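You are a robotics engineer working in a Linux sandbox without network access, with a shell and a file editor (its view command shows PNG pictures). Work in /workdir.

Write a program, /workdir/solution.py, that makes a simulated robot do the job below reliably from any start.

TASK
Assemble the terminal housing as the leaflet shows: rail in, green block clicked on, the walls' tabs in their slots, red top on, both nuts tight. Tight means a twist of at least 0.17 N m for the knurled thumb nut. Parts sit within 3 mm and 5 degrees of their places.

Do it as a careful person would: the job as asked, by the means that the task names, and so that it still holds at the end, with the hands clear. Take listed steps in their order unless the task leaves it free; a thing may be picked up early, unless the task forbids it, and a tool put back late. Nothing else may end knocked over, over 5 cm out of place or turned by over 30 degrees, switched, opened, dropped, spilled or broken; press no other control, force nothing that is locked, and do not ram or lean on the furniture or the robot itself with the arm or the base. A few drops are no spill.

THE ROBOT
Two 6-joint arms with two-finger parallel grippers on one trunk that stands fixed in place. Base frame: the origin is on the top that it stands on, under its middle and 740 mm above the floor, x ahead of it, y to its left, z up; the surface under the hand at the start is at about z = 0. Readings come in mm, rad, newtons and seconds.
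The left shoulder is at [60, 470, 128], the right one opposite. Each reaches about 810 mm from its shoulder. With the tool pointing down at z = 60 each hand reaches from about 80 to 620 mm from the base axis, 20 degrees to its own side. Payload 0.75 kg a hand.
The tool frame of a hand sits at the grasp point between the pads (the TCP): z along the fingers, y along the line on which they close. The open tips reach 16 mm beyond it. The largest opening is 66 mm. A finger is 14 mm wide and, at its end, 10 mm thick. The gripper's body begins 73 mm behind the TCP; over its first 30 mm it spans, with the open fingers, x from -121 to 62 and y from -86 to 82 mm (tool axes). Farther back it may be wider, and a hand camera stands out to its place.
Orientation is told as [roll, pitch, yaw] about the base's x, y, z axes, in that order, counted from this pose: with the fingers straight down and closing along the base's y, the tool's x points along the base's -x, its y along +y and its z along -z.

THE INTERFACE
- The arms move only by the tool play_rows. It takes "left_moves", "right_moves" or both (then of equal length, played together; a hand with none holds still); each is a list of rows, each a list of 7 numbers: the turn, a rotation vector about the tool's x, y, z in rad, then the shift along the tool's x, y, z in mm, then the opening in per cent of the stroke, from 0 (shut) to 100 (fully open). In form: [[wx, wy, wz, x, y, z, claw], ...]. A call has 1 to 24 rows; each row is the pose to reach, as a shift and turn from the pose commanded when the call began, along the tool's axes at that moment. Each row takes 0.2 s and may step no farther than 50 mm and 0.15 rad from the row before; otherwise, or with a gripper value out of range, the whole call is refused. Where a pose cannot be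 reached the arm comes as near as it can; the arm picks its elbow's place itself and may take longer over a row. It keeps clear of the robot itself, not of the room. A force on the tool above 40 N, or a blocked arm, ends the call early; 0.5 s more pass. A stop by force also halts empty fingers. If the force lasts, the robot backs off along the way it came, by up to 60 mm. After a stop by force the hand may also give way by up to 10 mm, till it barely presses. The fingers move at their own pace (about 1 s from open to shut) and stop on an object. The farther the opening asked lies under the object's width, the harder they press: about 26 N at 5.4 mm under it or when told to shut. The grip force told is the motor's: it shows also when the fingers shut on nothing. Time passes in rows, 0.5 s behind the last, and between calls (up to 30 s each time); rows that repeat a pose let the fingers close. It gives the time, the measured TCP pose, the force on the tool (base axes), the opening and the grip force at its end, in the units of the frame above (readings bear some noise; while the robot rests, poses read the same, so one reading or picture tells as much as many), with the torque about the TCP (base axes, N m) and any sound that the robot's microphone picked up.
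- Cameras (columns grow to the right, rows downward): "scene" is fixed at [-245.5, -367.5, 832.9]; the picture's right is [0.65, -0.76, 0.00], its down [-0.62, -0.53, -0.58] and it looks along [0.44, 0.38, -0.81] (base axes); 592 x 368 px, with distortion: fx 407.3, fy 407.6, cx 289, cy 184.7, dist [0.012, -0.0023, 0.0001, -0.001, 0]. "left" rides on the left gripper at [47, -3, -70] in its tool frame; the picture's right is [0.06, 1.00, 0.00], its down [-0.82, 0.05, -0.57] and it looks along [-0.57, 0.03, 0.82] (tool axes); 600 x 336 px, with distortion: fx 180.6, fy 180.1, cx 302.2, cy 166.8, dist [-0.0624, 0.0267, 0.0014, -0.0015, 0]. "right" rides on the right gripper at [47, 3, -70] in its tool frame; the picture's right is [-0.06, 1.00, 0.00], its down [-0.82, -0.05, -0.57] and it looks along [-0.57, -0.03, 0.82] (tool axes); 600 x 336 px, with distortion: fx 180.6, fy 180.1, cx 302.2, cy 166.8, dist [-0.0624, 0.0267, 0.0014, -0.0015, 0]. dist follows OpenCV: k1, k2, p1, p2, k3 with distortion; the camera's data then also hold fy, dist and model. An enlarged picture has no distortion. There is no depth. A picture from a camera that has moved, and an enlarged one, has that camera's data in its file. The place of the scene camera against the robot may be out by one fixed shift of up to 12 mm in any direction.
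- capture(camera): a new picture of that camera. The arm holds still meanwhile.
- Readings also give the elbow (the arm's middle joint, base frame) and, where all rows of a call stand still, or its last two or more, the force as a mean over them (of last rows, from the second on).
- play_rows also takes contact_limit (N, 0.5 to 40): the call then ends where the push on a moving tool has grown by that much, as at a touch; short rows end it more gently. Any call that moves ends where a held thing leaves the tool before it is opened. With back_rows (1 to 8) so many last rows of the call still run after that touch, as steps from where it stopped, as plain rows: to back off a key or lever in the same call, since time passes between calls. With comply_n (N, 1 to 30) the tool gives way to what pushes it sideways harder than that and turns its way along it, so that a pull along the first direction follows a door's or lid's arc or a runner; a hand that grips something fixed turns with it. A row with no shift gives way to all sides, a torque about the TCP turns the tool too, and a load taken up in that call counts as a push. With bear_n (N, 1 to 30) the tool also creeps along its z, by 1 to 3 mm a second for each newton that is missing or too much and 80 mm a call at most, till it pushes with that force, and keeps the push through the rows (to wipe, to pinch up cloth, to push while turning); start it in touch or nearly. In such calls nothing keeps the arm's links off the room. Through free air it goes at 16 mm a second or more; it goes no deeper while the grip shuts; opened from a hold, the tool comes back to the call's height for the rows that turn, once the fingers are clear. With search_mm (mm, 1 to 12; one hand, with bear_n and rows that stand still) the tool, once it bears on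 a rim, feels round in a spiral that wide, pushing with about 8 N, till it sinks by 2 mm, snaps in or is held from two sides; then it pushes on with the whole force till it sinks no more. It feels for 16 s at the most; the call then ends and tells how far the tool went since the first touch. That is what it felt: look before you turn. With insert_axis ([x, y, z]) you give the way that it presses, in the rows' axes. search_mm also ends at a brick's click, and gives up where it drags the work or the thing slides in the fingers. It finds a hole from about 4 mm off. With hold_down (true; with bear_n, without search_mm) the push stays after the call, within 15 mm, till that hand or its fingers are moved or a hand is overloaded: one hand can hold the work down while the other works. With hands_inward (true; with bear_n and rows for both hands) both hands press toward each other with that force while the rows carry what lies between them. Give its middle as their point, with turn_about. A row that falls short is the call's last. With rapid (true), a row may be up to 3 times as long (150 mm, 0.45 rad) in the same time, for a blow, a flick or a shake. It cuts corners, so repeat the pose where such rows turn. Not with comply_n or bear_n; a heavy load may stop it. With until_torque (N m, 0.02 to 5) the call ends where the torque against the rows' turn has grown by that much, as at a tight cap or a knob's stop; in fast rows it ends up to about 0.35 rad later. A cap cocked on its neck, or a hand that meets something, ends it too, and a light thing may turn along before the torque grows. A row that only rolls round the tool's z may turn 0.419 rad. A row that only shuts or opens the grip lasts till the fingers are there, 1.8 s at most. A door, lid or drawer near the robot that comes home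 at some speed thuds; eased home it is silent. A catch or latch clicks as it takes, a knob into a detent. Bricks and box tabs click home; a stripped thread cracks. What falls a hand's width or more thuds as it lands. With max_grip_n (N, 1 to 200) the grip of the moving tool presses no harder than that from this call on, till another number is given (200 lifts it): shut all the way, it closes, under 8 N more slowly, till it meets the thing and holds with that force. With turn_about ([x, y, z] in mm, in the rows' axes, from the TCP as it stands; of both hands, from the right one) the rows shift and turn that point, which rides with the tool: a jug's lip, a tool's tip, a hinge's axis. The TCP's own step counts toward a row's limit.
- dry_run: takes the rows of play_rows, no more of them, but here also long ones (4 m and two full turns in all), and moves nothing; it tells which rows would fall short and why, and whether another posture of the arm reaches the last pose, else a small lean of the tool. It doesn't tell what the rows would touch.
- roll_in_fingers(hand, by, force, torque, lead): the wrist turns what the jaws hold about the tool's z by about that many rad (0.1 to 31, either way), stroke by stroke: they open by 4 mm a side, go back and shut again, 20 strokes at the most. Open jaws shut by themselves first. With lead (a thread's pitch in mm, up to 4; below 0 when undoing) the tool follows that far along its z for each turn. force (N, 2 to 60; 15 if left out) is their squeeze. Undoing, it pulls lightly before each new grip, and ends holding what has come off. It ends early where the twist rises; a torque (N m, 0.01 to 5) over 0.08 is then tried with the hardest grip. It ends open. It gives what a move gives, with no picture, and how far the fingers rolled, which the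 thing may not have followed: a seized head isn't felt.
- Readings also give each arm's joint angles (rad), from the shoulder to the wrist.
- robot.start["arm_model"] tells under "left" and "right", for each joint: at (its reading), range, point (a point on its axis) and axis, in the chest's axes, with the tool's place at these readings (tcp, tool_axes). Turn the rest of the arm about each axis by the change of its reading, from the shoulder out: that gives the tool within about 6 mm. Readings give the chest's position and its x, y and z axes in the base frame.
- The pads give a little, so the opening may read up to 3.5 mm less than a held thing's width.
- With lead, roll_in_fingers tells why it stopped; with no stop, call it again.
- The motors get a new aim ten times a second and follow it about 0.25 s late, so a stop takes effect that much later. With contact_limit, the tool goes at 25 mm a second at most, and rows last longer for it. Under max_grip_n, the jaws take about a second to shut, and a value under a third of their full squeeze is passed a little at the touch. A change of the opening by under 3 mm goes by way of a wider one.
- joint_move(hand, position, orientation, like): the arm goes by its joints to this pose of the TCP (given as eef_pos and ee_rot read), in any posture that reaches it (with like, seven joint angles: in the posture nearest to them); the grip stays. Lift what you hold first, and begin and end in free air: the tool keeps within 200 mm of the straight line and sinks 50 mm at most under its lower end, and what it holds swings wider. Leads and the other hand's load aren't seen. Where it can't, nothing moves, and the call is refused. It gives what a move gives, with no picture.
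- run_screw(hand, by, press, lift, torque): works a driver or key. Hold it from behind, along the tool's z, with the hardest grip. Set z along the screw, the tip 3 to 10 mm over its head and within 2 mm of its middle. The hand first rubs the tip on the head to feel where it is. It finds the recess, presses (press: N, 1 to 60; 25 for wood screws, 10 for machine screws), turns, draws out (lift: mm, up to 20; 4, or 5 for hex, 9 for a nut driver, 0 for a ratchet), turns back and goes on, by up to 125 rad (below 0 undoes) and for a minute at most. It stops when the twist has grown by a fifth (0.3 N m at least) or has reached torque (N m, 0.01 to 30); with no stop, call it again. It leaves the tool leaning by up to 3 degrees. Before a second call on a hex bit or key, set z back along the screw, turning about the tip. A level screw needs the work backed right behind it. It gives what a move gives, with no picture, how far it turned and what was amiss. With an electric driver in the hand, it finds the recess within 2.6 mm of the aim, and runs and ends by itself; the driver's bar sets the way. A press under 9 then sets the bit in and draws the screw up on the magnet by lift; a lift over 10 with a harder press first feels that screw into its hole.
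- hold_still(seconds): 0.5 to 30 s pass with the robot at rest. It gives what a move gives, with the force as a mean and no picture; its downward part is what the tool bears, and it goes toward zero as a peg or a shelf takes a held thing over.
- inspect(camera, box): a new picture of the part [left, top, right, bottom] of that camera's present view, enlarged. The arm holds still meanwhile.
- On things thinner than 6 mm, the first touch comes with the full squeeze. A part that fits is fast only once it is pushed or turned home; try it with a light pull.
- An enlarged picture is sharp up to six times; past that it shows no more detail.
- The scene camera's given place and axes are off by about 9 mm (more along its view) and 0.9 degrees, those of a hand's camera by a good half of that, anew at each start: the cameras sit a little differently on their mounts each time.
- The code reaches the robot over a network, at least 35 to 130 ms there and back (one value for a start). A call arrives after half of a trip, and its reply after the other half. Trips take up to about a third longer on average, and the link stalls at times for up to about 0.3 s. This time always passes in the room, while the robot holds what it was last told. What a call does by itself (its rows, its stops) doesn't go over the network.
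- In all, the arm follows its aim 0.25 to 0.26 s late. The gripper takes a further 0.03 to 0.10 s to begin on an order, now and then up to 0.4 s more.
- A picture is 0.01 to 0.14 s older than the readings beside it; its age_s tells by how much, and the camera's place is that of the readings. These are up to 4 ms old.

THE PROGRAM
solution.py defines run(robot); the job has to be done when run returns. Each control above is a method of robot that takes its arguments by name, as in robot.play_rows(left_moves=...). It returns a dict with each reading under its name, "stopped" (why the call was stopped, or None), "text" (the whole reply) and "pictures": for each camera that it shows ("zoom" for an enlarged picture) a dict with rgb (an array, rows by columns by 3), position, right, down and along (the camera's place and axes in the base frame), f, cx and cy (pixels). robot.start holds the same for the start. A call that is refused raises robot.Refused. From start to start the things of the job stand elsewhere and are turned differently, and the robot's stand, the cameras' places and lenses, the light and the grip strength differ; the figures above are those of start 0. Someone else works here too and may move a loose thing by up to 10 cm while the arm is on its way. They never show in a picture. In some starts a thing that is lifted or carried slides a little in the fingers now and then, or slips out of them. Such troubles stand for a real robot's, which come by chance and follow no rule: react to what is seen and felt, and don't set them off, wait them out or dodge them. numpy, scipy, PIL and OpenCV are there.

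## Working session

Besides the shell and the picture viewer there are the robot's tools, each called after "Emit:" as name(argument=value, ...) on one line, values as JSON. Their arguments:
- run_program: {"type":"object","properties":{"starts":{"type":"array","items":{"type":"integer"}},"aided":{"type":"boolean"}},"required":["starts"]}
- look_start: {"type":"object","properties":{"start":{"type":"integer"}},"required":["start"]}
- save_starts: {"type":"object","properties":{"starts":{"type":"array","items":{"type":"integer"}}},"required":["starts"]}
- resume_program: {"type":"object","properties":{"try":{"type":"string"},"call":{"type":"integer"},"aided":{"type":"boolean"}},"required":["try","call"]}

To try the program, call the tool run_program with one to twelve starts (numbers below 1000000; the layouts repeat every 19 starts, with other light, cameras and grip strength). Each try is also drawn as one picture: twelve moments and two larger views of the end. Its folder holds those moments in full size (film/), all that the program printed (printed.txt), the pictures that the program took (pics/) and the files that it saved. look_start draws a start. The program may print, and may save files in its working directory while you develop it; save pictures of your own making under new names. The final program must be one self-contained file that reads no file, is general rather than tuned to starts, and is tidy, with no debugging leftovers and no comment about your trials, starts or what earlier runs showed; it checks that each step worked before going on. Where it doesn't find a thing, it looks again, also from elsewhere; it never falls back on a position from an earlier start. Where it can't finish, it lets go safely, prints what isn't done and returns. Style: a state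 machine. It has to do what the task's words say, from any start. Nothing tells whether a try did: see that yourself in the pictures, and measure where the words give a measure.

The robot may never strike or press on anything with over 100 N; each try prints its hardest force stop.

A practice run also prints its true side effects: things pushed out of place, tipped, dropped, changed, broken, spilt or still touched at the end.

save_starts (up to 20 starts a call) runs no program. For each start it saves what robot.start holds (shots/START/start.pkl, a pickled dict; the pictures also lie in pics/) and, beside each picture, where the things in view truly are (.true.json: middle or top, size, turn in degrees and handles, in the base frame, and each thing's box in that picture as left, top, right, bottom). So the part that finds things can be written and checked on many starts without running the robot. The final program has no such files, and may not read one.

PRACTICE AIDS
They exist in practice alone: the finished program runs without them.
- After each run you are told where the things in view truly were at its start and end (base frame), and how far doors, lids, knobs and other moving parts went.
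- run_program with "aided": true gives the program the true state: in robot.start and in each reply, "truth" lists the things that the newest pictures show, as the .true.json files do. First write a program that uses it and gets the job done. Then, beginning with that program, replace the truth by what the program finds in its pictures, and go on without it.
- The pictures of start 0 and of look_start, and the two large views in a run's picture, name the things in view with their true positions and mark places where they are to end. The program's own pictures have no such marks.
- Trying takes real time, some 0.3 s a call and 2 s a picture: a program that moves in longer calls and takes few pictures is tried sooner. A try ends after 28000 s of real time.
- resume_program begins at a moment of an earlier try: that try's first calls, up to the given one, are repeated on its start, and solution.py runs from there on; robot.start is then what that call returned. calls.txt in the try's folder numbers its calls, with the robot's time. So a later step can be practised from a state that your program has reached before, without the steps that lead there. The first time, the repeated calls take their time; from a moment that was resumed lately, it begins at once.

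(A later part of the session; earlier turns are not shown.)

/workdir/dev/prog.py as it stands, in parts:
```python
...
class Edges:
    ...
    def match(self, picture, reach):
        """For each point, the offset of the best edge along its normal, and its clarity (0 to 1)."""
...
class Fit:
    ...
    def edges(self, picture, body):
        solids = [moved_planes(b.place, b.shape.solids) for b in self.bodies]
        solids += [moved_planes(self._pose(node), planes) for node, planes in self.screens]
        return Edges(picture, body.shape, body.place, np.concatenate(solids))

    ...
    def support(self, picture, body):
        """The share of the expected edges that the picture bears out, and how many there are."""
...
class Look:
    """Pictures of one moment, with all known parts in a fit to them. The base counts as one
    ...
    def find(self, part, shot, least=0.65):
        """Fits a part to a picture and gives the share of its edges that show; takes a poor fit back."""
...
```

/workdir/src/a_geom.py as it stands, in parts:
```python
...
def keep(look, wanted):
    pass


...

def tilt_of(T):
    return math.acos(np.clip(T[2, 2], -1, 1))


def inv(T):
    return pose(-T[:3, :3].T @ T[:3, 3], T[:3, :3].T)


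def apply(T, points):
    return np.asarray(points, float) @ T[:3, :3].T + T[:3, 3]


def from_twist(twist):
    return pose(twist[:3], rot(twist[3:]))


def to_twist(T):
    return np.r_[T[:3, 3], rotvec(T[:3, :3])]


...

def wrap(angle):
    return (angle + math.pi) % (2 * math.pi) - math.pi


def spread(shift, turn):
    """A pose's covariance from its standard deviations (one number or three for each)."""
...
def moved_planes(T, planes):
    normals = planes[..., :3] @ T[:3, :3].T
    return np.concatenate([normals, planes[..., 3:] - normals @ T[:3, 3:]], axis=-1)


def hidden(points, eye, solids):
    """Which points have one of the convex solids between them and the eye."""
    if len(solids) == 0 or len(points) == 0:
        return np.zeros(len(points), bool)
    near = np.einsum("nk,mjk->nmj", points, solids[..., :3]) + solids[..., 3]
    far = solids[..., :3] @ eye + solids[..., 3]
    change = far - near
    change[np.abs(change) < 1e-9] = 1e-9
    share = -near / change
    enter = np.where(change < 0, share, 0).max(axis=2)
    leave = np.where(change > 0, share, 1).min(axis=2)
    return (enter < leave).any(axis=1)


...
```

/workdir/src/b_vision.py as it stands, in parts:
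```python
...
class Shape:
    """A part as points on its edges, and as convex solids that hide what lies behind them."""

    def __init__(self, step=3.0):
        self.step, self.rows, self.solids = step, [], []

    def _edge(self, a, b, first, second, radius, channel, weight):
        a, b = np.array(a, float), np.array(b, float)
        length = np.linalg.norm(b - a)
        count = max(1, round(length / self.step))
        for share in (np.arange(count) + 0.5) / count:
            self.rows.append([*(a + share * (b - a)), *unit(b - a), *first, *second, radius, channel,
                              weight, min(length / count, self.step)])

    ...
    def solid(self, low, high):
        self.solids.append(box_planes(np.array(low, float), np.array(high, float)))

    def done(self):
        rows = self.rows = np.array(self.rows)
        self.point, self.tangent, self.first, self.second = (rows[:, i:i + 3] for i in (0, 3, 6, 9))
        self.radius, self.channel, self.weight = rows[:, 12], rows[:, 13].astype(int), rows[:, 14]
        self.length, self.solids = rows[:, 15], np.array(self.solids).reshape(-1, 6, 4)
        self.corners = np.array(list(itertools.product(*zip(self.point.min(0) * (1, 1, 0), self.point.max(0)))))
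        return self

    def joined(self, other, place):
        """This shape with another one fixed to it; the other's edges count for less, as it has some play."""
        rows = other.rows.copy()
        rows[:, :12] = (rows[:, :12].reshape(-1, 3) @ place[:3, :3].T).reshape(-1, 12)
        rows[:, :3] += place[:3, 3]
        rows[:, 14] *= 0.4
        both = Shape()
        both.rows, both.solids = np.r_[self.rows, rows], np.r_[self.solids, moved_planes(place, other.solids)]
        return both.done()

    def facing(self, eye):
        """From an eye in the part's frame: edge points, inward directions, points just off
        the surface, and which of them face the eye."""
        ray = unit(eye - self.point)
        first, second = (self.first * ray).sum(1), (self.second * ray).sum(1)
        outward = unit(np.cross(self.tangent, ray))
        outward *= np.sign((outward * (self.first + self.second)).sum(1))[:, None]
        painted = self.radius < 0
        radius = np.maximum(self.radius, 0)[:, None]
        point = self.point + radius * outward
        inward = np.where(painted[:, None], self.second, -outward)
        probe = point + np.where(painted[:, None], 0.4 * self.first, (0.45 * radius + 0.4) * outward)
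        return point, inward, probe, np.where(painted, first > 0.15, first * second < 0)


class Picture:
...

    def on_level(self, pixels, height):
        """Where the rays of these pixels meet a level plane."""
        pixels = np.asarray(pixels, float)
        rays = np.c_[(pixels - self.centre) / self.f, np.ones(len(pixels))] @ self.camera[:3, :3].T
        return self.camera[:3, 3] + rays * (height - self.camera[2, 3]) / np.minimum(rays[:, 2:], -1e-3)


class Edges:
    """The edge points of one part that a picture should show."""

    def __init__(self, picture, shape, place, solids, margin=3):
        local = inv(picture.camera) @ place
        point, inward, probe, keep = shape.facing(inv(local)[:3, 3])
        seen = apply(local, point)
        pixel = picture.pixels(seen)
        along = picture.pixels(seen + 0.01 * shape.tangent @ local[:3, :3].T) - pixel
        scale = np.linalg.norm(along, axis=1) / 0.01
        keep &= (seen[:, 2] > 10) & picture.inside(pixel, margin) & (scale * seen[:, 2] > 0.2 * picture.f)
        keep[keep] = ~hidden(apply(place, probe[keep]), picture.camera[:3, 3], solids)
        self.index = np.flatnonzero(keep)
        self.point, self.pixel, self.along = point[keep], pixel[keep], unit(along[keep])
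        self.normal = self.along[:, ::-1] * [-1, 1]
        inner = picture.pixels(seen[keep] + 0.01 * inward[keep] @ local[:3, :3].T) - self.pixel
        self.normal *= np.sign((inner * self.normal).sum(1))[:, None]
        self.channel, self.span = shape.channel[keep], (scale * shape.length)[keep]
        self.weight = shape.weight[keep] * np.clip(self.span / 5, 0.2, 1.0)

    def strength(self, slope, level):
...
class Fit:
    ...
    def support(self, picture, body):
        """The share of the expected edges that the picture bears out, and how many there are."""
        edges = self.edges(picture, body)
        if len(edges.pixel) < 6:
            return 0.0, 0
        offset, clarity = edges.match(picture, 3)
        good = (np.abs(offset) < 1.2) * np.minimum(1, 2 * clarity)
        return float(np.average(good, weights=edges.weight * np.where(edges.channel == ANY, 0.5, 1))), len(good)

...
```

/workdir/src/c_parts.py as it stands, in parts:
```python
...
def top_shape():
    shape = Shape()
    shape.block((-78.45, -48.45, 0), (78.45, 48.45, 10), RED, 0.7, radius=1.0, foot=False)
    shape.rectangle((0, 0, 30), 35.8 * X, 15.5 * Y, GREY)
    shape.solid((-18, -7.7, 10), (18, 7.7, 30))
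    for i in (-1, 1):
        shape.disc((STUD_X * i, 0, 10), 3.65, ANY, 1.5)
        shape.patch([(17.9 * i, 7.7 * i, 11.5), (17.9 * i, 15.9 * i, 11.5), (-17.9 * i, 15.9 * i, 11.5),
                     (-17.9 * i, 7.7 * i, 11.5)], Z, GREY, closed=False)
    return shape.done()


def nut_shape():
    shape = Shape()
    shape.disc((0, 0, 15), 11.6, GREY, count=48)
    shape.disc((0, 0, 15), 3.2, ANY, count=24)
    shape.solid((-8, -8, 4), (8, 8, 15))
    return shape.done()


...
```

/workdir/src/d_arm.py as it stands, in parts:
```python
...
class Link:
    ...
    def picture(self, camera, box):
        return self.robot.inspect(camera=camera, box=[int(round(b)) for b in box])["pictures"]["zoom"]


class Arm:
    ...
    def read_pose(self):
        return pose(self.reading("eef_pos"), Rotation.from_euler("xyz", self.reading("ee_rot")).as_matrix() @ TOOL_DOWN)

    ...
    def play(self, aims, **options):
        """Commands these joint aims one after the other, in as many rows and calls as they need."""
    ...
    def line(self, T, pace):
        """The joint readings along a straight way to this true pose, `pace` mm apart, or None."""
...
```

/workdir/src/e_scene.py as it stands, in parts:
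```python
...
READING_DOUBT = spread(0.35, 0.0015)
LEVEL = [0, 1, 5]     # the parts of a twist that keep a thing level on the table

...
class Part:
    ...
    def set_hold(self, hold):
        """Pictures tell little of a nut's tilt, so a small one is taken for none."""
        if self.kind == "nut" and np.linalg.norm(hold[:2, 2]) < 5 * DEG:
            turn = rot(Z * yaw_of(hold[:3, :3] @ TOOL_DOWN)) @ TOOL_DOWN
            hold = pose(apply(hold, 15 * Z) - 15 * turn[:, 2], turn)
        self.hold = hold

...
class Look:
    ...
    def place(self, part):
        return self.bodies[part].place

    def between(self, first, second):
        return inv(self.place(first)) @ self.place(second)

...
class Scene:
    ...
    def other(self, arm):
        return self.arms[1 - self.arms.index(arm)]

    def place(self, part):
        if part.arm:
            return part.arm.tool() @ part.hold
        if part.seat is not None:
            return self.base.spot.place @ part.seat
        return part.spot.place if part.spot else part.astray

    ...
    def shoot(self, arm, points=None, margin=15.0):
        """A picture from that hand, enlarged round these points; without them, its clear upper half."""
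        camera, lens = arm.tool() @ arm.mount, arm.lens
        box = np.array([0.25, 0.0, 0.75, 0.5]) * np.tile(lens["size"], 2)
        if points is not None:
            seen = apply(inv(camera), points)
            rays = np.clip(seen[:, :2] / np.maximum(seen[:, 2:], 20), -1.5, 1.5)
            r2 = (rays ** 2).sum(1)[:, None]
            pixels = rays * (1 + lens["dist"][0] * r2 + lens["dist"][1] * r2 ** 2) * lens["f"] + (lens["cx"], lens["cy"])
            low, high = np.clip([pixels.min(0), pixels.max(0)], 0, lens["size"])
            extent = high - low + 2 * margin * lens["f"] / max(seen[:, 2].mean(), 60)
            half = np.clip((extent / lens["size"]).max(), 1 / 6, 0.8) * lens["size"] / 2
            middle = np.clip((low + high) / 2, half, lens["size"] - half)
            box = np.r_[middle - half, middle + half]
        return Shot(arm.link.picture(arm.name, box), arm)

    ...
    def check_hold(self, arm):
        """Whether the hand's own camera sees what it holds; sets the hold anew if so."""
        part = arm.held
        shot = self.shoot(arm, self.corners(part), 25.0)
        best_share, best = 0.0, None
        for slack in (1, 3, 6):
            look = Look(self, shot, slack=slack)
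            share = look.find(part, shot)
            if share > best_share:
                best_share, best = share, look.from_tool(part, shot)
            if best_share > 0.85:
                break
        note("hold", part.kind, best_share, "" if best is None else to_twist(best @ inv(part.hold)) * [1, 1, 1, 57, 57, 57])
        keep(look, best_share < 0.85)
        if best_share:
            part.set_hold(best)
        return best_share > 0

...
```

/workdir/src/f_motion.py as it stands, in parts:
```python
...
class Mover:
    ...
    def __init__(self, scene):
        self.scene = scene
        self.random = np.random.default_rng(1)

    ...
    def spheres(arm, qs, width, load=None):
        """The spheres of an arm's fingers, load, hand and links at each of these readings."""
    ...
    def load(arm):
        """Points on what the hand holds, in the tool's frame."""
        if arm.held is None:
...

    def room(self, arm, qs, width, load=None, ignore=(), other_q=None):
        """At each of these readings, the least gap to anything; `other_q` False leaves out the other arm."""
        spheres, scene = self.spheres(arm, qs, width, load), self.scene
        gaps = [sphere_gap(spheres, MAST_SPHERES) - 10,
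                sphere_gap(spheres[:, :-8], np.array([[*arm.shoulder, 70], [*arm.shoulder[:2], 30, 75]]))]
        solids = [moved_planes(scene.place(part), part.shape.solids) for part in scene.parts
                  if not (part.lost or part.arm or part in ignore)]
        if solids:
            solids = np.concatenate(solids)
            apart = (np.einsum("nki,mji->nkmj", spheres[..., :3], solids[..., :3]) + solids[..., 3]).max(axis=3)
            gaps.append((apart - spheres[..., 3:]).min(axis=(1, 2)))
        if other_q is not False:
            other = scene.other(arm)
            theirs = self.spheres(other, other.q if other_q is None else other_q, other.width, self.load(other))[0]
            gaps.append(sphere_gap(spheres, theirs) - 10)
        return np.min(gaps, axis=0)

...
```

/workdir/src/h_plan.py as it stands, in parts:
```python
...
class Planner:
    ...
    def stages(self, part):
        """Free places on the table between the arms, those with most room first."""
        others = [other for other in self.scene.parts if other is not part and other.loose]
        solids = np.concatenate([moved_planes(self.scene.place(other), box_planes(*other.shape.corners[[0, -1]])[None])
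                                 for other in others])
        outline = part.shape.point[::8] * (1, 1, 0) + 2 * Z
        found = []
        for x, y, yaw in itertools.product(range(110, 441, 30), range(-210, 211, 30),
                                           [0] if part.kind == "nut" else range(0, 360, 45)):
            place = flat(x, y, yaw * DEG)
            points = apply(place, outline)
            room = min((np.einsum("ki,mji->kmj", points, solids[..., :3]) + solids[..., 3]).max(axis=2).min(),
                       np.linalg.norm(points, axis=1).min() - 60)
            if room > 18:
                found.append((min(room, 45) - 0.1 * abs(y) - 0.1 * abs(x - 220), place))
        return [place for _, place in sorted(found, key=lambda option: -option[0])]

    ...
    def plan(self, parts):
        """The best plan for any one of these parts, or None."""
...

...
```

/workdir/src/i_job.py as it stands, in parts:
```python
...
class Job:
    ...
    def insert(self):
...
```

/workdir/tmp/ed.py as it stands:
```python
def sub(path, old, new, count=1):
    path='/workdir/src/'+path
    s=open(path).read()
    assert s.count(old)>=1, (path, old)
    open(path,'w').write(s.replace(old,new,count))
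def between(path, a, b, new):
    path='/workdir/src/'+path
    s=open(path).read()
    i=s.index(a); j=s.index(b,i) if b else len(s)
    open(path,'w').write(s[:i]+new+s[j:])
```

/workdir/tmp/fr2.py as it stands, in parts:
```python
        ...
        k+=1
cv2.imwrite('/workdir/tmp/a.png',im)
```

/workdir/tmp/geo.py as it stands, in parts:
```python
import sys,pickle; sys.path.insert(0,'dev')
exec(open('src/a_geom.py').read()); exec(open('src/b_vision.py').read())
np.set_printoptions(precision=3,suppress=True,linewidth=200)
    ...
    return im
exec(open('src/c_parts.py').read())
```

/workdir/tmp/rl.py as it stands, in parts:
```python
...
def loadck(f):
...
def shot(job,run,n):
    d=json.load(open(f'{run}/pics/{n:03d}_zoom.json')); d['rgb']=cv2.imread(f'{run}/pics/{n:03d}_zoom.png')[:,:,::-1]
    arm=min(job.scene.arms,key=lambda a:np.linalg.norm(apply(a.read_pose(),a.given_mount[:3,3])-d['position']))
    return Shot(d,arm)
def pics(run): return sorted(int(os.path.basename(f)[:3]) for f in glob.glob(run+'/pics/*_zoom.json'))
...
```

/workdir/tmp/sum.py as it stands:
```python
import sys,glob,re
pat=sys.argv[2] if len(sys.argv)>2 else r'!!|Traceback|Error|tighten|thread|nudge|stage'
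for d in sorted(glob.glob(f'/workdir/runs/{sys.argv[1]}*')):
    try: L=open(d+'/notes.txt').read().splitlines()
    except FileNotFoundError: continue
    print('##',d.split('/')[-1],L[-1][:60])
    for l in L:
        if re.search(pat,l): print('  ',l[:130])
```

View /workdir/start0/pics/000_scene.png

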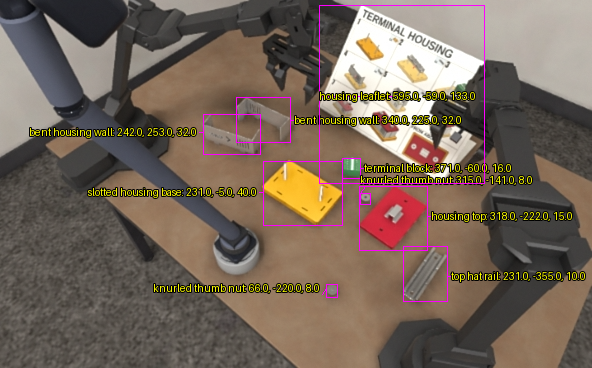

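```bash
cd /workdir && python3 tmp/sum.py 019 'relate (nut|top)' | cut -c1-120 | head -120
```

```text
## 019_start2 
   238 relate top 1 [84.2 0.0] [96.0 95.6] [-0.2 0.5 -0.5 0.0 -0.0 -0.1] base [-0.0 -0.1 0.0]
   241 relate top 1 [96.4 0.0] [92.9 95.3] [-0.9 -0.0 0.3 0.2 -0.1 0.1] base [0.4 -0.2 -0.0]
   249 relate top 1 [91.2 0.0] [96.8 91.6] [-0.4 0.0 -0.1 -0.0 0.1 -0.2] base [0.8 -0.3 0.0]
   252 relate top 1 [95.6 0.0] [95.5 93.3] [0.5 0.4 -0.1 0.1 0.0 0.0] base [-0.3 -0.6 0.2]
   264 relate top 1 [97.0 0.0] [94.5 88.8] [0.7 0.2 0.0 -0.0 -0.2 -0.3] base [-0.7 -0.6 0.4]
   270 relate top 1 [97.4 0.0] [98.0 94.3] [-1.1 0.4 0.2 0.3 -0.1 0.1] base [-0.7 -0.0 -0.1]
   292 relate nut 1 [93.6 79.1] [97.1 91.3] [-1.2 0.3 -0.5 0.0 0.1 0.0] base [-0.4 0.2 -0.1]
   295 relate nut 1 [93.9 77.8] [100.0 100.0] [-0.6 -0.1 0.0 -0.1 0.6 -0.0] base [-0.1 -0.0 -0.0]
   305 relate nut 1 [94.6 89.9] [100.0 97.9] [-0.2 -0.0 0.5 0.0 0.3 0.0] base [-0.6 -0.2 -0.0]
   314 relate nut 1 [92.8 87.7] [100.0 99.5] [-0.0 0.0 -0.7 0.1 0.1 -0.0] base [0.0 -0.2 -0.0]
   324 relate nut 1 [92.4 85.9] [100.0 99.5] [-0.1 0.0 -0.8 0.0 0.2 0.0] base [0.2 0.3 -0.3]
   332 relate nut 1 [91.9 88.4] [100.0 99.5] [-0.1 0.0 -0.9 0.0 0.2 0.0] base [-0.0 0.3 -0.0]
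   340 relate nut 1 [92.2 86.7] [100.0 100.0] [-0.2 -0.0 -0.8 0.0 0.2 0.0] base [-0.0 0.3 -0.1]
   353 relate nut 1 [90.8 88.7] [100.0 99.5] [-0.2 0.0 -0.9 0.1 0.2 0.0] base [0.1 -0.3 0.0]
   364 relate nut 1 [93.8 87.8] [100.0 99.5] [-0.1 -0.0 -0.7 0.0 0.2 0.0] base [-0.0 0.2 0.0]
   378 relate nut 1 [99.1 92.1] [100.0 100.0] [-0.6 -0.1 0.3 0.2 0.1 0.0] base [-0.1 -0.3 0.2]
   394 relate nut 1 [91.1 93.0] [100.0 100.0] [0.5 -0.1 -0.8 0.2 -0.5 -0.1] base [0.3 -0.0 0.1]
   397 relate nut 1 [89.9 96.2] [100.0 100.0] [0.1 0.2 -0.2 0.4 -0.4 -0.1] base [0.2 -0.1 0.0]
   408 relate nut 1 [89.0 80.4] [100.0 100.0] [0.3 -0.1 0.5 0.1 -0.1 -0.0] base [0.6 0.4 0.2]
   418 relate nut 1 [90.2 81.9] [100.0 100.0] [0.3 -0.1 -0.8 0.1 -0.1 -0.0] base [0.2 -0.1 0.0]
   426 relate nut 1 [89.8 80.0] [100.0 100.0] [0.3 -0.1 -0.8 0.1 0.0 0.0] base [0.0 0.0 0.0]
   436 relate nut 1 [90.4 80.4] [100.0 98.2] [0.4 -0.1 -0.9 0.1 -0.0 -0.0] base [0.1 0.3 0.1]
   444 relate nut 1 [89.9 82.9] [100.0 100.0] [0.2 -0.2 -0.7 0.1 -0.0 -0.0] base [0.0 -0.2 -0.1]
   452 relate nut 1 [90.5 83.0] [100.0 100.0] [0.3 -0.1 -0.8 0.1 -0.1 -0.0] base [-0.0 0.0 -0.1]
   461 relate nut 1 [90.3 83.8] [100.0 100.0] [0.4 -0.1 -0.9 0.1 0.0 -0.0] base [-0.1 -0.1 -0.1]
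   475 relate nut 1 [76.6 93.0] [100.0 100.0] [-1.3 -1.4 2.2 0.4 -0.4 -0.0] base [1.6 0.3 0.2]
   482 relate nut 1 [91.4 86.9] [100.0 98.2] [0.4 0.1 0.7 0.2 -0.1 -0.0] base [-0.7 0.0 0.1]
## 019_start3 412 == DONE
   256 relate top 1 [74.0 0.0] [97.6 97.5] [0.4 -0.7 0.1 -0.4 0.1 0.1] base [0.0 -0.1 0.1]
   259 relate top 1 [84.4 0.0] [98.4 96.5] [0.4 0.2 0.3 -0.1 0.3 0.1] base [0.4 -0.1 -0.0]
   273 relate top 1 [84.0 0.0] [89.7 92.2] [0.6 -0.4 -0.4 -0.2 0.3 -0.0] base [1.0 -0.3 -0.0]
   279 relate top 1 [86.0 0.0] [98.1 96.4] [1.7 -0.1 0.3 -0.2 -0.0 -0.0] base [0.1 -0.3 -0.0]
## 019_start4 474 == DONE
   233 relate top 1 [93.6 0.0] [0.0 0.0] [0.0 -0.1 0.0 0.0 -0.0 -0.1] base [-0.1 0.0 0.1]
   233 relate top 3 [93.7 0.0] [93.6 93.6] [7.3 0.4 -0.9 0.6 -23.8 -1.0] base [-0.4 -0.1 0.2]
   236 relate top 1 [85.5 0.0] [0.0 98.6] [0.3 -0.0 -0.3 0.2 0.2 0.1] base [0.0 -0.0 -0.1]
   236 relate top 3 [85.5 0.0] [0.0 98.0] [0.2 0.0 -0.3 0.2 0.2 0.1] base [0.1 -0.1 -0.1]
   244 relate top 1 [90.1 0.0] [0.0 94.7] [0.2 0.0 0.0 -0.0 -0.1 0.1] base [-0.3 0.0 -0.1]
   244 relate top 3 [90.1 0.0] [0.0 94.7] [0.4 -0.0 0.0 -0.0 -0.1 0.1] base [-0.5 0.0 -0.1]
   250 relate top 1 [95.5 0.0] [0.0 93.4] [0.2 0.9 0.3 0.2 0.0 0.0] base [-0.2 0.2 -0.0]
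   250 relate top 3 [95.6 0.0] [0.0 93.6] [0.3 1.0 0.4 0.2 0.0 0.0] base [-0.3 0.2 0.0]
   271 relate nut 1 [83.3 94.6] [100.0 100.0] [0.7 -1.6 -0.5 -0.2 -0.2 -0.1] base [-0.1 0.9 0.1]
   274 relate nut 1 [81.8 97.7] [100.0 100.0] [-0.6 -0.0 0.3 -0.1 -0.3 -0.1] base [0.3 0.1 0.1]
   292 relate nut 1 [82.0 95.1] [100.0 100.0] [-0.6 -0.4 0.3 0.0 -0.4 0.0] base [0.4 0.3 0.1]
   302 relate nut 1 [85.1 94.8] [100.0 100.0] [-0.7 -0.5 -0.7 -0.0 -0.3 0.0] base [0.2 -0.1 -0.0]
   311 relate nut 1 [86.2 95.7] [100.0 98.3] [-0.6 -0.4 -0.9 0.0 -0.4 -0.0] base [0.1 -0.0 -0.0]
   321 relate nut 1 [84.9 93.9] [100.0 100.0] [-0.7 -0.4 -0.7 0.0 -0.3 -0.0] base [0.5 0.4 -0.1]
   329 relate nut 1 [85.3 96.5] [100.0 100.0] [-0.6 -0.3 -0.8 -0.0 -0.3 0.0] base [0.2 -0.2 0.1]
   337 relate nut 1 [83.7 98.3] [100.0 100.0] [-0.7 -0.4 -0.7 0.0 -0.3 0.0] base [0.4 -0.1 -0.1]
   350 relate nut 1 [83.7 100.0] [100.0 100.0] [-0.6 -0.3 -0.8 -0.1 -0.4 0.0] base [-0.1 0.1 -0.0]
   363 relate nut 1 [93.3 85.4] [100.0 100.0] [-0.2 -0.3 0.4 -0.1 -0.2 0.0] base [0.3 0.3 0.2]
   381 relate nut 1 [73.1 89.4] [100.0 95.7] [-0.3 0.2 0.1 0.6 -0.3 0.2] base [-0.7 -0.0 -0.1]
   384 relate nut 1 [67.7 86.9] [100.0 98.4] [0.0 0.2 0.2 0.8 -0.2 0.0] base [-0.6 -0.0 -0.0]
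   395 relate nut 1 [62.1 68.7] [100.0 98.2] [-0.2 -0.2 0.5 0.3 0.1 0.0] base [-0.7 -0.5 0.0]
   395 relate nut 3 [0.0 67.3] [100.0 92.7] [-0.0 -0.9 2.5 -0.0 -0.1 -0.0] base [-0.7 -0.9 0.1]
   406 relate nut 1 [63.3 0.0] [100.0 98.2] [0.1 -0.6 -0.7 0.3 0.2 0.0] base [-1.3 0.3 0.1]
   406 relate nut 3 [0.0 65.0] [100.0 94.6] [-0.2 -0.6 1.1 -0.1 -0.1 -0.0] base [-1.1 -0.1 0.3]
   415 relate nut 1 [63.5 67.8] [100.0 98.1] [-0.2 -0.1 -1.0 0.3 0.1 0.0] base [-0.5 0.1 -0.2]
   415 relate nut 3 [0.0 65.5] [100.0 96.3] [-0.1 -0.9 0.6 0.0 -0.2 -0.0] base [-0.3 -0.1 -0.3]
   426 relate nut 1 [63.7 77.9] [100.0 87.2] [-0.3 -0.4 -0.9 0.3 0.1 -0.0] base [-0.7 0.1 -0.1]
   434 relate nut 1 [62.8 0.0] [100.0 100.0] [0.1 -0.7 -0.4 0.4 0.1 -0.0] base [-1.2 0.6 0.1]
   434 relate nut 3 [0.0 61.0] [100.0 100.0] [-0.2 -0.9 0.3 0.1 -0.1 -0.0] base [-1.1 0.5 -0.2]
   444 relate nut 1 [62.7 63.3] [100.0 96.3] [-0.2 -0.0 -1.0 0.2 0.1 0.0] base [-0.4 -0.2 0.1]
   444 relate nut 3 [0.0 64.7] [100.0 98.2] [-0.2 -0.8 0.7 0.1 -0.0 -0.0] base [-0.3 -0.4 0.1]
   454 relate nut 1 [65.6 70.7] [100.0 98.2] [-0.1 -0.4 -0.8 0.4 0.2 -0.0] base [-0.4 0.1 -0.0]
   469 relate nut 1 [71.3 93.6] [100.0 100.0] [-0.1 -0.3 0.5 0.2 0.1 -0.0] base [-0.5 0.5 0.1]
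## 019_start5 541 == DONE
   255 relate top 1 [84.0 0.0] [97.6 99.5] [-0.7 -0.1 0.1 0.1 -0.4 0.0] base [0.2 -0.2 0.0]
   258 relate top 1 [86.2 0.0] [98.0 100.0] [0.3 -0.4 0.1 0.4 0.0 -0.0] base [0.0 0.2 0.1]
   273 relate top 1 [85.9 0.0] [95.6 96.3] [0.4 0.3 -0.2 -0.1 -0.2 -0.1] base [-0.2 0.1 0.1]
   279 relate top 1 [86.0 0.0] [96.0 96.0] [-1.4 0.6 0.2 0.1 0.1 -0.1] base [0.1 0.1 0.0]
   315 relate nut 1 [63.8 64.9] [91.9 100.0] [-0.3 -0.7 -0.5 0.4 -1.0 -0.2] base [-0.7 0.4 0.1]
   315 relate nut 3 [73.6 61.3] [95.8 100.0] [-0.2 -0.7 -0.5 0.5 -1.3 -0.3] base [-1.2 0.6 0.2]
   318 relate nut 1 [0.0 68.7] [86.8 100.0] [-0.1 -0.0 0.6 -0.0 -0.6 -0.0] base [0.2 -0.0 0.0]
   318 relate nut 3 [63.2 66.0] [86.0 100.0] [0.5 0.3 -0.2 0.7 -1.7 0.0] base [0.2 -0.1 -0.1]
   337 relate nut 1 [69.0 71.2] [100.0 100.0] [-0.6 -1.0 0.3 0.3 -0.3 0.0] base [-0.5 -0.4 -0.5]
   348 relate nut 1 [68.2 72.2] [100.0 98.1] [-0.3 -1.1 -1.0 0.3 -0.3 -0.0] base [-0.4 -0.2 0.1]
   357 relate nut 1 [68.3 67.2] [100.0 100.0] [-0.4 -1.2 -0.4 0.3 -0.3 0.0] base [-1.0 -0.0 -0.3]
   357 relate nut 3 [66.4 70.8] [100.0 100.0] [-0.5 -1.2 -0.4 0.3 -0.3 0.0] base [-1.4 0.1 -0.4]
   367 relate nut 1 [67.7 73.2] [100.0 85.1] [-0.2 -1.0 -1.4 0.3 -0.2 -0.0] base [0.1 0.0 0.1]
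   375 relate nut 1 [70.6 75.9] [100.0 100.0] [-0.5 -1.1 -0.3 0.3 -0.4 0.0] base [-0.6 0.0 -0.2]
   385 relate nut 1 [64.2 73.9] [100.0 90.7] [-0.3 -0.9 -1.4 0.3 -0.2 0.0] base [-0.4 0.1 0.0]
   394 relate nut 1 [72.4 76.0] [100.0 100.0] [-0.5 -1.1 -0.2 0.4 -0.3 0.0] base [0.1 -0.3 0.0]
   408 relate nut 1 [71.0 90.6] [100.0 100.0] [-0.7 -0.6 0.1 0.1 -0.2 0.0] base [-0.7 0.9 -0.0]
   429 relate nut 1 [0.0 91.1] [91.6 100.0] [-0.3 0.4 0.1 -0.2 -0.3 0.1] base [0.4 -0.1 -0.0]
   432 relate nut 1 [0.0 92.5] [96.3 100.0] [-0.3 -0.4 0.6 -0.6 -0.1 0.0] base [0.2 0.1 -0.0]
   446 relate nut 1 [0.0 86.3] [100.0 100.0] [0.0 -0.6 0.4 0.2 -0.0 0.0] base [0.7 -0.2 -0.0]
   456 relate nut 1 [0.0 89.0] [100.0 100.0] [0.2 -0.5 -0.7 0.1 0.0 0.0] base [0.0 -0.2 0.1]
   464 relate nut 1 [0.0 90.0] [100.0 100.0] [0.1 -0.6 -0.6 0.2 0.0 0.0] base [0.0 -0.0 0.0]
   475 relate nut 1 [0.0 69.5] [100.0 100.0] [-0.5 -0.9 -1.4 0.3 -0.1 -0.0] base [-0.1 1.0 -0.1]
   475 relate nut 3 [0.0 69.6] [100.0 100.0] [-0.5 -0.9 -1.4 0.3 -0.1 0.0] base [-0.1 1.3 -0.2]
   484 relate nut 1 [0.0 0.0] [99.3 100.0] [-0.1 -0.2 -0.3 0.1 -0.0 0.0] base [0.3 -0.6 -0.1]
   484 relate nut 3 [0.0 0.0] [99.3 100.0] [-0.0 -0.0 -0.3 0.1 0.0 0.0] base [0.5 -0.9 -0.3]
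   494 relate nut 1 [0.0 90.9] [100.0 100.0] [0.0 -0.8 0.0 0.3 0.0 -0.0] base [0.3 -0.1 -0.0]
   500 relate nut 1 [0.0 73.2] [100.0 100.0] [0.1 -0.6 -0.5 0.2 -0.0 0.0] base [1.2 -0.9 0.0]
   511 relate nut 1 [0.0 64.8] [100.0 100.0] [-0.5 -1.1 -1.1 0.4 -0.1 -0.0] base [0.1 0.2 -0.3]
   511 relate nut 3 [0.0 0.0] [100.0 100.0] [-0.0 -0.0 -0.9 0.1 0.0 0.0] base [0.7 -1.1 -0.4]
   521 relate nut 1 [0.0 63.5] [100.0 100.0] [-0.5 -0.9 -1.0 0.3 -0.1 -0.0] base [-0.2 0.0 -0.2]
   521 relate nut 3 [0.0 0.0] [100.0 100.0] [-0.0 -0.0 -0.4 0.1 0.1 0.0] base [0.3 -1.1 -0.4]
   537 relate nut 1 [0.0 100.0] [100.0 100.0] [0.0 -0.8 1.4 0.2 0.0 0.0] base [-1.1 0.6 0.3]
## 019_start6 602 == DONE
   285 relate top 1 [89.9 0.0] [93.9 98.4] [0.0 0.3 -0.3 0.4 0.3 0.0] base [-0.1 0.1 0.1]
   288 relate top 1 [89.0 0.0] [95.5 99.1] [-0.4 0.1 0.1 -0.1 -0.0 -0.1] base [-0.1 0.0 -0.0]
   294 relate top 1 [91.5 0.0] [95.8 98.6] [0.0 0.1 0.1 -0.1 -0.3 0.0] base [-0.1 0.2 -0.1]
   300 relate top 1 [0.0 93.2] [98.9 97.0] [-1.0 1.1 0.3 0.1 -0.0 -0.1] base [0.1 0.2 -0.0]
   347 relate nut 1 [62.6 84.5] [100.0 100.0] [-0.4 0.2 -0.5 -0.8 -0.6 -0.2] base [0.1 0.0 0.2]
   350 relate nut 1 [0.0 89.7] [100.0 100.0] [0.4 0.4 1.2 -0.6 -0.5 -0.1] base [-0.1 -0.1 0.1]
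   361 relate nut 1 [0.0 81.8] [100.0 100.0] [0.1 0.2 1.1 -0.2 -0.1 0.0] base [-0.1 -0.3 -0.3]
   371 relate nut 1 [0.0 83.2] [100.0 100.0] [0.0 0.1 -0.8 -0.2 -0.1 -0.0] base [0.0 -0.1 -0.2]
   379 relate nut 1 [0.0 82.8] [100.0 100.0] [0.1 0.2 -0.8 -0.2 -0.0 0.0] base [-0.6 0.2 0.1]
   390 relate nut 1 [0.0 83.3] [100.0 100.0] [0.1 0.2 -0.7 -0.2 -0.1 0.0] base [0.4 -0.1 0.0]
   400 relate nut 1 [0.0 83.7] [100.0 100.0] [0.1 0.2 -0.7 -0.2 -0.0 0.0] base [-0.4 0.3 0.1]
   413 relate nut 1 [0.0 84.1] [100.0 100.0] [0.2 0.1 -0.8 -0.1 0.0 -0.0] base [-0.1 0.1 0.1]
   424 relate nut 1 [0.0 82.2] [100.0 100.0] [-0.0 0.2 -0.9 -0.2 -0.1 0.0] base [-0.2 0.3 -0.2]
   439 relate nut 1 [87.4 0.0] [100.0 100.0] [-0.3 0.4 1.5 -0.2 -0.1 -0.0] base [0.2 -0.0 -0.1]
   476 relate nut 1 [69.5 71.9] [100.0 100.0] [0.1 -0.5 -1.4 -0.3 -0.1 -0.3] base [-0.0 0.0 0.2]
   479 relate nut 1 [68.3 75.1] [100.0 100.0] [0.4 -0.4 -0.2 -0.4 -0.2 -0.1] base [-0.1 0.0 0.1]
   488 relate nut 1 [69.2 70.4] [100.0 100.0] [-0.1 -0.1 -0.5 -0.3 0.0 0.0] base [0.0 -0.1 -0.2]
   497 relate nut 1 [71.1 68.7] [100.0 100.0] [-0.1 -0.0 -0.7 -0.2 -0.0 -0.0] base [0.1 0.2 -0.1]
```

```bash
cd /workdir && ls runs/019_start5/look_* | tail -22 | tr '\n' ' '; cat runs/019_start5/pics/511_zoom.json
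```

```text
runs/019_start5/look_315.jpg runs/019_start5/look_318.jpg runs/019_start5/look_337.jpg runs/019_start5/look_348.jpg runs/019_start5/look_357.jpg runs/019_start5/look_367.jpg runs/019_start5/look_375.jpg runs/019_start5/look_385.jpg runs/019_start5/look_394.jpg runs/019_start5/look_408.jpg runs/019_start5/look_429.jpg runs/019_start5/look_432.jpg runs/019_start5/look_446.jpg runs/019_start5/look_456.jpg runs/019_start5/look_464.jpg runs/019_start5/look_475.jpg runs/019_start5/look_484.jpg runs/019_start5/look_494.jpg runs/019_start5/look_500.jpg runs/019_start5/look_511.jpg runs/019_start5/look_521.jpg runs/019_start5/look_537.jpg {"position": [416.9, 193.8, 320.3], "right": [0.8633, -0.5043, -0.0173], "down": [-0.1245, -0.246, 0.9612], "along": [-0.489, -0.8278, -0.2752], "f": 606.8, "cx": 293.8, "cy": 586.7, "age_s": 0.026}
```

```bash
cd /workdir && cat > tmp/dg.py <<'EOF'
import sys; sys.path.insert(0,'/workdir/tmp')
from rl import *
run='/workdir/runs/019_start5'
job=loadck(run+'/ck_441_SCREW.pkl'); scene=job.scene; part=job.plan.part
s=shot(job,run,511)
look=Look(scene,s,apart=part)
look.fit.add(s,look.bodies[scene.base]); print(look.fit.support(s,look.bodies[scene.base]))
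look.fit.add(s,look.bodies[part]); print(look.fit.support(s,look.bodies[scene.base]))
im=cv2.resize(np.clip(s.rgb,0,255).astype(np.uint8)[:,:,::-1],None,fx=2.5,fy=2.5,interpolation=cv2.INTER_CUBIC)
E=look.fit.edges(s,look.bodies[scene.base]); o,c=E.match(s,3)
for u,n,oo,cc in zip(E.pixel,E.normal,o,c):
    col=(0,255,0) if abs(oo)<1.2 and cc>.3 else (255,0,255) if cc>.3 else (255,255,0)
    p=tuple(int(x) for x in np.round(((u+.5)*2.5-.5)*16)); q=tuple(int(x) for x in np.round(((u+oo*n+.5)*2.5-.5)*16))
    cv2.circle(im,p,24,col,-1,cv2.LINE_AA,4); cv2.line(im,p,q,col,1,cv2.LINE_AA,4)
cv2.imwrite('/workdir/tmp/dg.png',im)
EOF
python3 tmp/dg.py
```

```text
(0.429969313963357, 173)
(0.47618163949689957, 171)
```

View /workdir/tmp/dg.png

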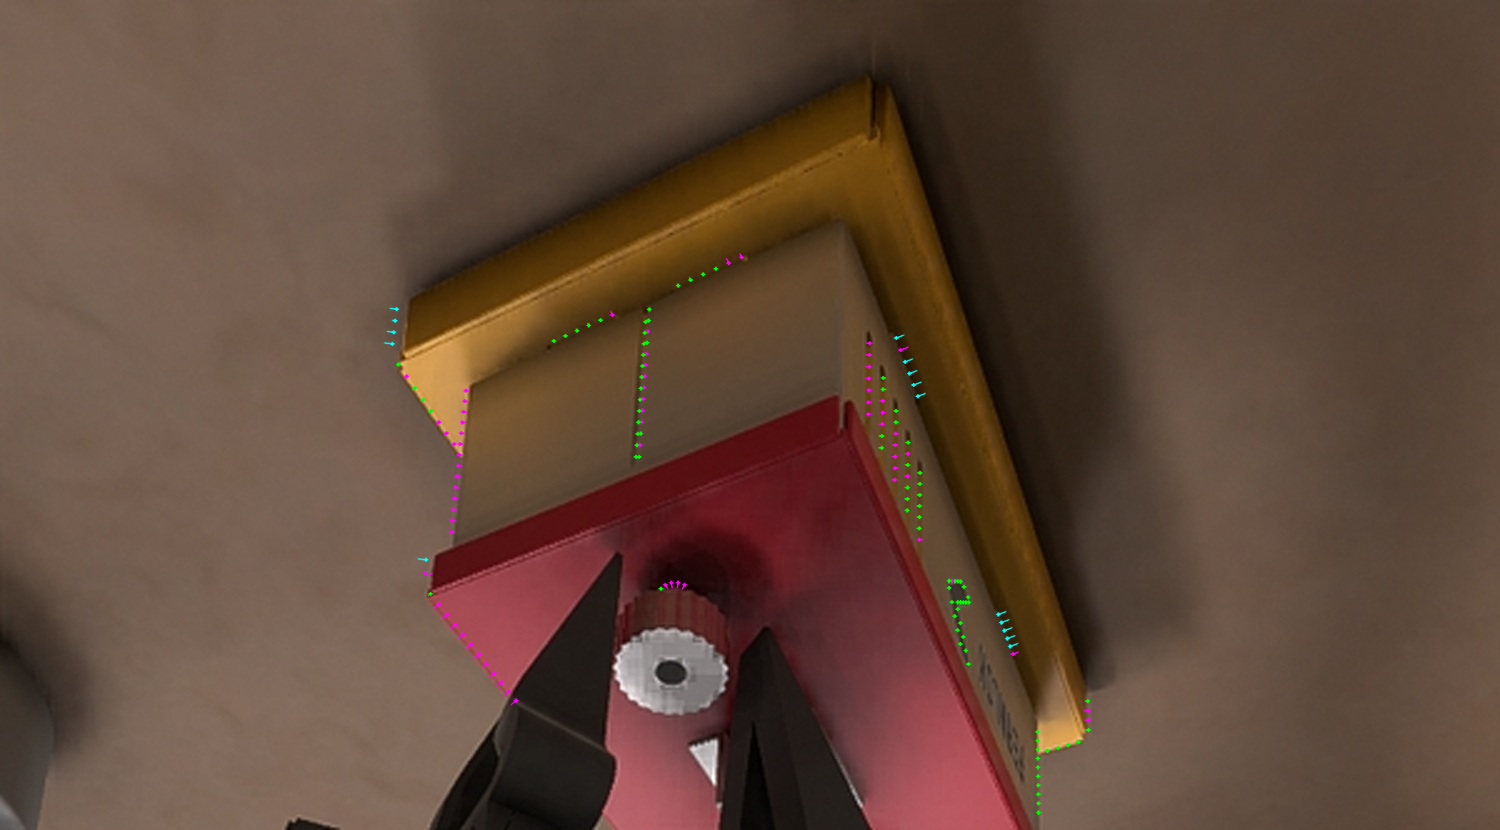

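```bash
cd /workdir && cp -r src old/src_ctx3 && cat > tmp/e1.py <<'EOF'
import sys; sys.path.insert(0,'/workdir/tmp')
from ed import *
f='b_vision.py'
sub(f,'''    def __init__(self, step=3.0):
        self.step, self.rows, self.solids = step, [], []''','''    def __init__(self, step=3.0, slack=0.0):
        """step: between edge points; slack: how far the real edges may lie from these."""
        self.step, self.slack, self.rows, self.solids = step, slack, [], []''')
sub(f,"weight, min(length / count, self.step)])","weight, min(length / count, self.step), self.slack])")
sub(f,"self.length, self.solids = rows[:, 15], np.array(self.solids).reshape(-1, 6, 4)","self.length, self.play, self.solids = rows[:, 15], rows[:, 16], np.array(self.solids).reshape(-1, 6, 4)")
between(f,"    def joined(self","    def facing",'''    def joined(self, other, place):
        """This shape with another one on it. The other has some play, and spoils the edges that it touches."""
        rows, solids = other.rows.copy(), moved_planes(place, other.solids)
        rows[:, :12] = (rows[:, :12].reshape(-1, 3) @ place[:3, :3].T).reshape(-1, 12)
        rows[:, :3] += place[:3, 3]
        rows[:, 14] *= 0.4
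        rows[:, 16] += 0.8
        both = Shape()
        both.rows = np.r_[self.rows[distance_to(self.point, solids) > 1.0], rows]
        both.solids = np.r_[self.solids, solids]
        return both.done()

''')
sub(f,'''    def on_level(self, pixels, height):
        """Where the rays of these pixels meet a level plane."""
        pixels = np.asarray(pixels, float)
        rays = np.c_[(pixels - self.centre) / self.f, np.ones(len(pixels))] @ self.camera[:3, :3].T
        return self.camera[:3, 3] + rays * (height - self.camera[2, 3]) / np.minimum(rays[:, 2:], -1e-3)

''','')
sub(f,'''"""The edge points of one part that a picture should show."""''','''"""The edge points of one part that a picture should show; those on the table lie in shadow."""''')
sub(f,'''        keep[keep] = ~hidden(''','''        keep &= apply(place, point)[:, 2] > 1.0
        keep[keep] = ~hidden(''')
sub(f,'''        self.weight = shape.weight[keep] * np.clip(self.span / 5, 0.2, 1.0)''','''        self.weight = shape.weight[keep] * np.clip(self.span / 5, 0.2, 1.0)
        self.tolerance = np.maximum(1.2, shape.play[keep] * picture.f / seen[keep, 2])''')
sub(f,"good = (np.abs(offset) < 1.2)","good = (np.abs(offset) < edges.tolerance)")
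f='a_geom.py'
sub(f,'''def tilt_of(T):
    return math.acos(np.clip(T[2, 2], -1, 1))


''','')
sub(f,'''def wrap(angle):
    return (angle + math.pi) % (2 * math.pi) - math.pi


''','')
sub(f,'''def hidden(points''','''def distance_to(points, solids):
    """About how far each point lies from the nearest of these convex solids."""
    return (np.einsum("...i,mji->...mj", points, solids[..., :3]) + solids[..., 3]).max(axis=-1).min(axis=-1)


def hidden(points''')
f='c_parts.py'
sub(f,"RED, 0.7, radius=1.0, foot=False)","RED, 0.7, radius=1.0)")
sub(f,'''def nut_shape():
    shape = Shape()''','''def nut_shape():
    shape = Shape(slack=0.6)''')
sub(f,'''    shape.solid((-8, -8, 4), (8, 8, 15))''','''    shape.solid((-8, -8, 4), (8, 8, 15))
    shape.solid((-4.5, -4.5, 0), (4.5, 4.5, 4))''')
f='f_motion.py'
sub(f,'''            solids = np.concatenate(solids)
            apart = (np.einsum("nki,mji->nkmj", spheres[..., :3], solids[..., :3]) + solids[..., 3]).max(axis=3)
            gaps.append((apart - spheres[..., 3:]).min(axis=(1, 2)))''','''            gaps.append((distance_to(spheres[..., :3], np.concatenate(solids)) - spheres[..., 3]).min(axis=1))''')
f='h_plan.py'
sub(f,'''            room = min((np.einsum("ki,mji->kmj", points, solids[..., :3]) + solids[..., 3]).max(axis=2).min(),
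                       np.linalg.norm(points, axis=1).min() - 60)''','''            room = min(distance_to(points, solids).min(), np.linalg.norm(points, axis=1).min() - 60)''')
f='e_scene.py'
sub(f,'''            extent = high - low + 2 * margin * lens["f"] / max(seen[:, 2].mean(), 60)
            half = np.clip((extent / lens["size"]).max(), 1 / 6, 0.8) * lens["size"] / 2''','''            scale = lens["f"] / max(seen[:, 2].mean(), 60)
            share = max(((high - low + 2 * margin * scale) / lens["size"]).max(), scale / FINEST)
            half = np.clip(share, 1 / 6, 0.8) * lens["size"] / 2''')
sub(f,'''LEVEL = [0, 1, 5] ''','''FINEST = 3.0          # pixels a mm; finer pictures show more detail than the shapes have
LEVEL = [0, 1, 5] ''')
sub(f,'''            part.set_hold(best)
''','''            part.set_hold(from_twist(to_twist(best @ inv(part.hold)) * ALONG_PADS) @ part.hold)
''')
sub(f,'''LEVEL = [0, 1, 5] ''','''ALONG_PADS = np.array([1, 0, 1, 0, 1, 0])     # the parts of a twist by which a held thing can slide
LEVEL = [0, 1, 5] ''')
EOF
python3 tmp/e1.py && python3 build.py && sed -i 's/abs(oo)<1.2 and cc>.3/abs(oo)<tt and cc>.3/; s/for u,n,oo,cc in zip(E.pixel,E.normal,o,c)/for u,n,oo,cc,tt in zip(E.pixel,E.normal,o,c,E.tolerance)/' tmp/dg.py && python3 tmp/dg.py
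```

```text
(0.6717327691508234, 222)
(0.6946812803732235, 218)
```

View /workdir/tmp/dg.png

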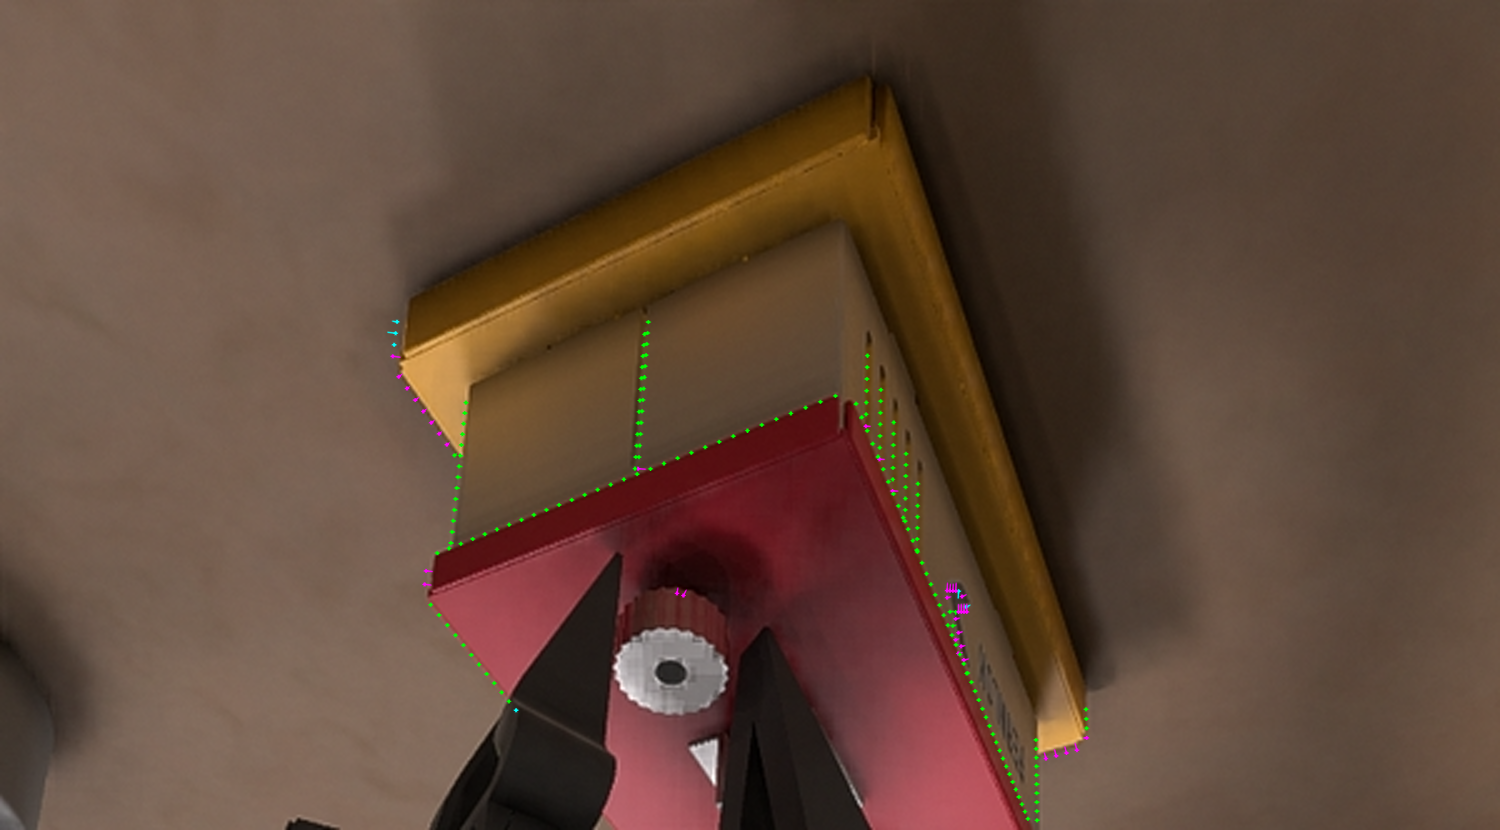

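```bash
cd /workdir && head -5 runs/019_start5/calls.txt && grep -c . runs/019_start5/calls.txt && cat > tmp/dg2.py <<'EOF'
import sys; sys.path.insert(0,'/workdir/tmp')
from rl import *
import re
def last_pair(job,run):
    """newest pictures that match both arms' poses at this checkpoint"""
    out=[]
    for a in job.scene.arms:
        p=apply(a.read_pose(),a.given_mount[:3,3])
        c=[(np.linalg.norm(p-json.load(open(f'{run}/pics/{n:03d}_zoom.json'))['position']),n) for n in pics(run)]
        out.append(min(c))
    return out
for run in sorted(glob.glob('/workdir/runs/019_*')):
    for ck in sorted(glob.glob(run+'/ck_*_ALIGN.pkl')):
        job=loadck(ck); part=job.plan.part
        if part.kind!='top': continue
        pr=last_pair(job,run)
        if max(d for d,n in pr)>2.5: print(ck,pr); continue
        shots=[shot(job,run,n) for d,n in pr]
        if shots[0].arm is job.plan.arm: shots=shots[::-1]
        look=Look(job.scene,*shots,apart=part)
        sh=[[look.find(t,s,0.5) for t in (job.scene.base,part)] for s in shots]
        E=look.fit.edges(shots[0],look.bodies[part]); o,c=E.match(shots[0],3)
        rim=(E.point[:,2]<0.1)
        scale=shots[0].f/np.linalg.norm(shots[0].camera[:3,3]-look.place(part)[:3,3])
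        print(ck[-32:],np.round(np.array(sh).ravel()*100),'rim',rim.sum(),'%.2f mm'%(np.median(o[rim])/scale),'clar %.2f'%c[rim].mean(),'others %.2f'%(np.median(o[~rim])/scale), to_twist(inv(inv(job.scene.base.spot.place)@job.scene.place(part))@look.between(job.scene.base,part))*[1,1,1,57,57,57])
EOF
python3 tmp/dg2.py
```

```text
1 0.8 s joint_move
2 5.7 s play_rows
3 5.7 s inspect
4 8.6 s play_rows
5 8.6 s inspect
541
runs/019_start2/ck_238_ALIGN.pkl [64. 94.  0.  0.] rim 31 0.29 mm clar 1.00 others 0.07 [  0.1   0.1 -21.1   0.1  -0.3   0.1]
runs/019_start2/ck_249_ALIGN.pkl [79. 96.  0.  0.] rim 31 0.03 mm clar 1.00 others 0.03 [ -1.8  -0.  -14.7   0.1  -0.5   0.2]
runs/019_start3/ck_256_ALIGN.pkl [67. 93.  0.  0.] rim 31 0.11 mm clar 1.00 others 0.09 [ -1.2   1.9 -20.1   0.5   0.3   0.1]
runs/019_start4/ck_233_ALIGN.pkl [95. 90.  0. 91.] rim 31 0.08 mm clar 1.00 others 0.12 [-0.  -0.2  0.1 -0.  -0.3 -0. ]
runs/019_start5/ck_255_ALIGN.pkl [53. 95.  0.  0.] rim 51 0.03 mm clar 1.00 others 0.05 [  1.8  -0.2 -20.3   0.5   0.1   0.5]
runs/019_start6/ck_285_ALIGN.pkl [95. 97.  0. 97.] rim 51 0.07 mm clar 1.00 others 0.01 [-0.   0.6  0.  -0.5 -0.   0.1]
runs/019_start7/ck_269_ALIGN.pkl [91. 92.  0. 96.] rim 31 0.12 mm clar 1.00 others 0.05 [-0.5  0.  -0.  -0.  -0.1  0. ]
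```

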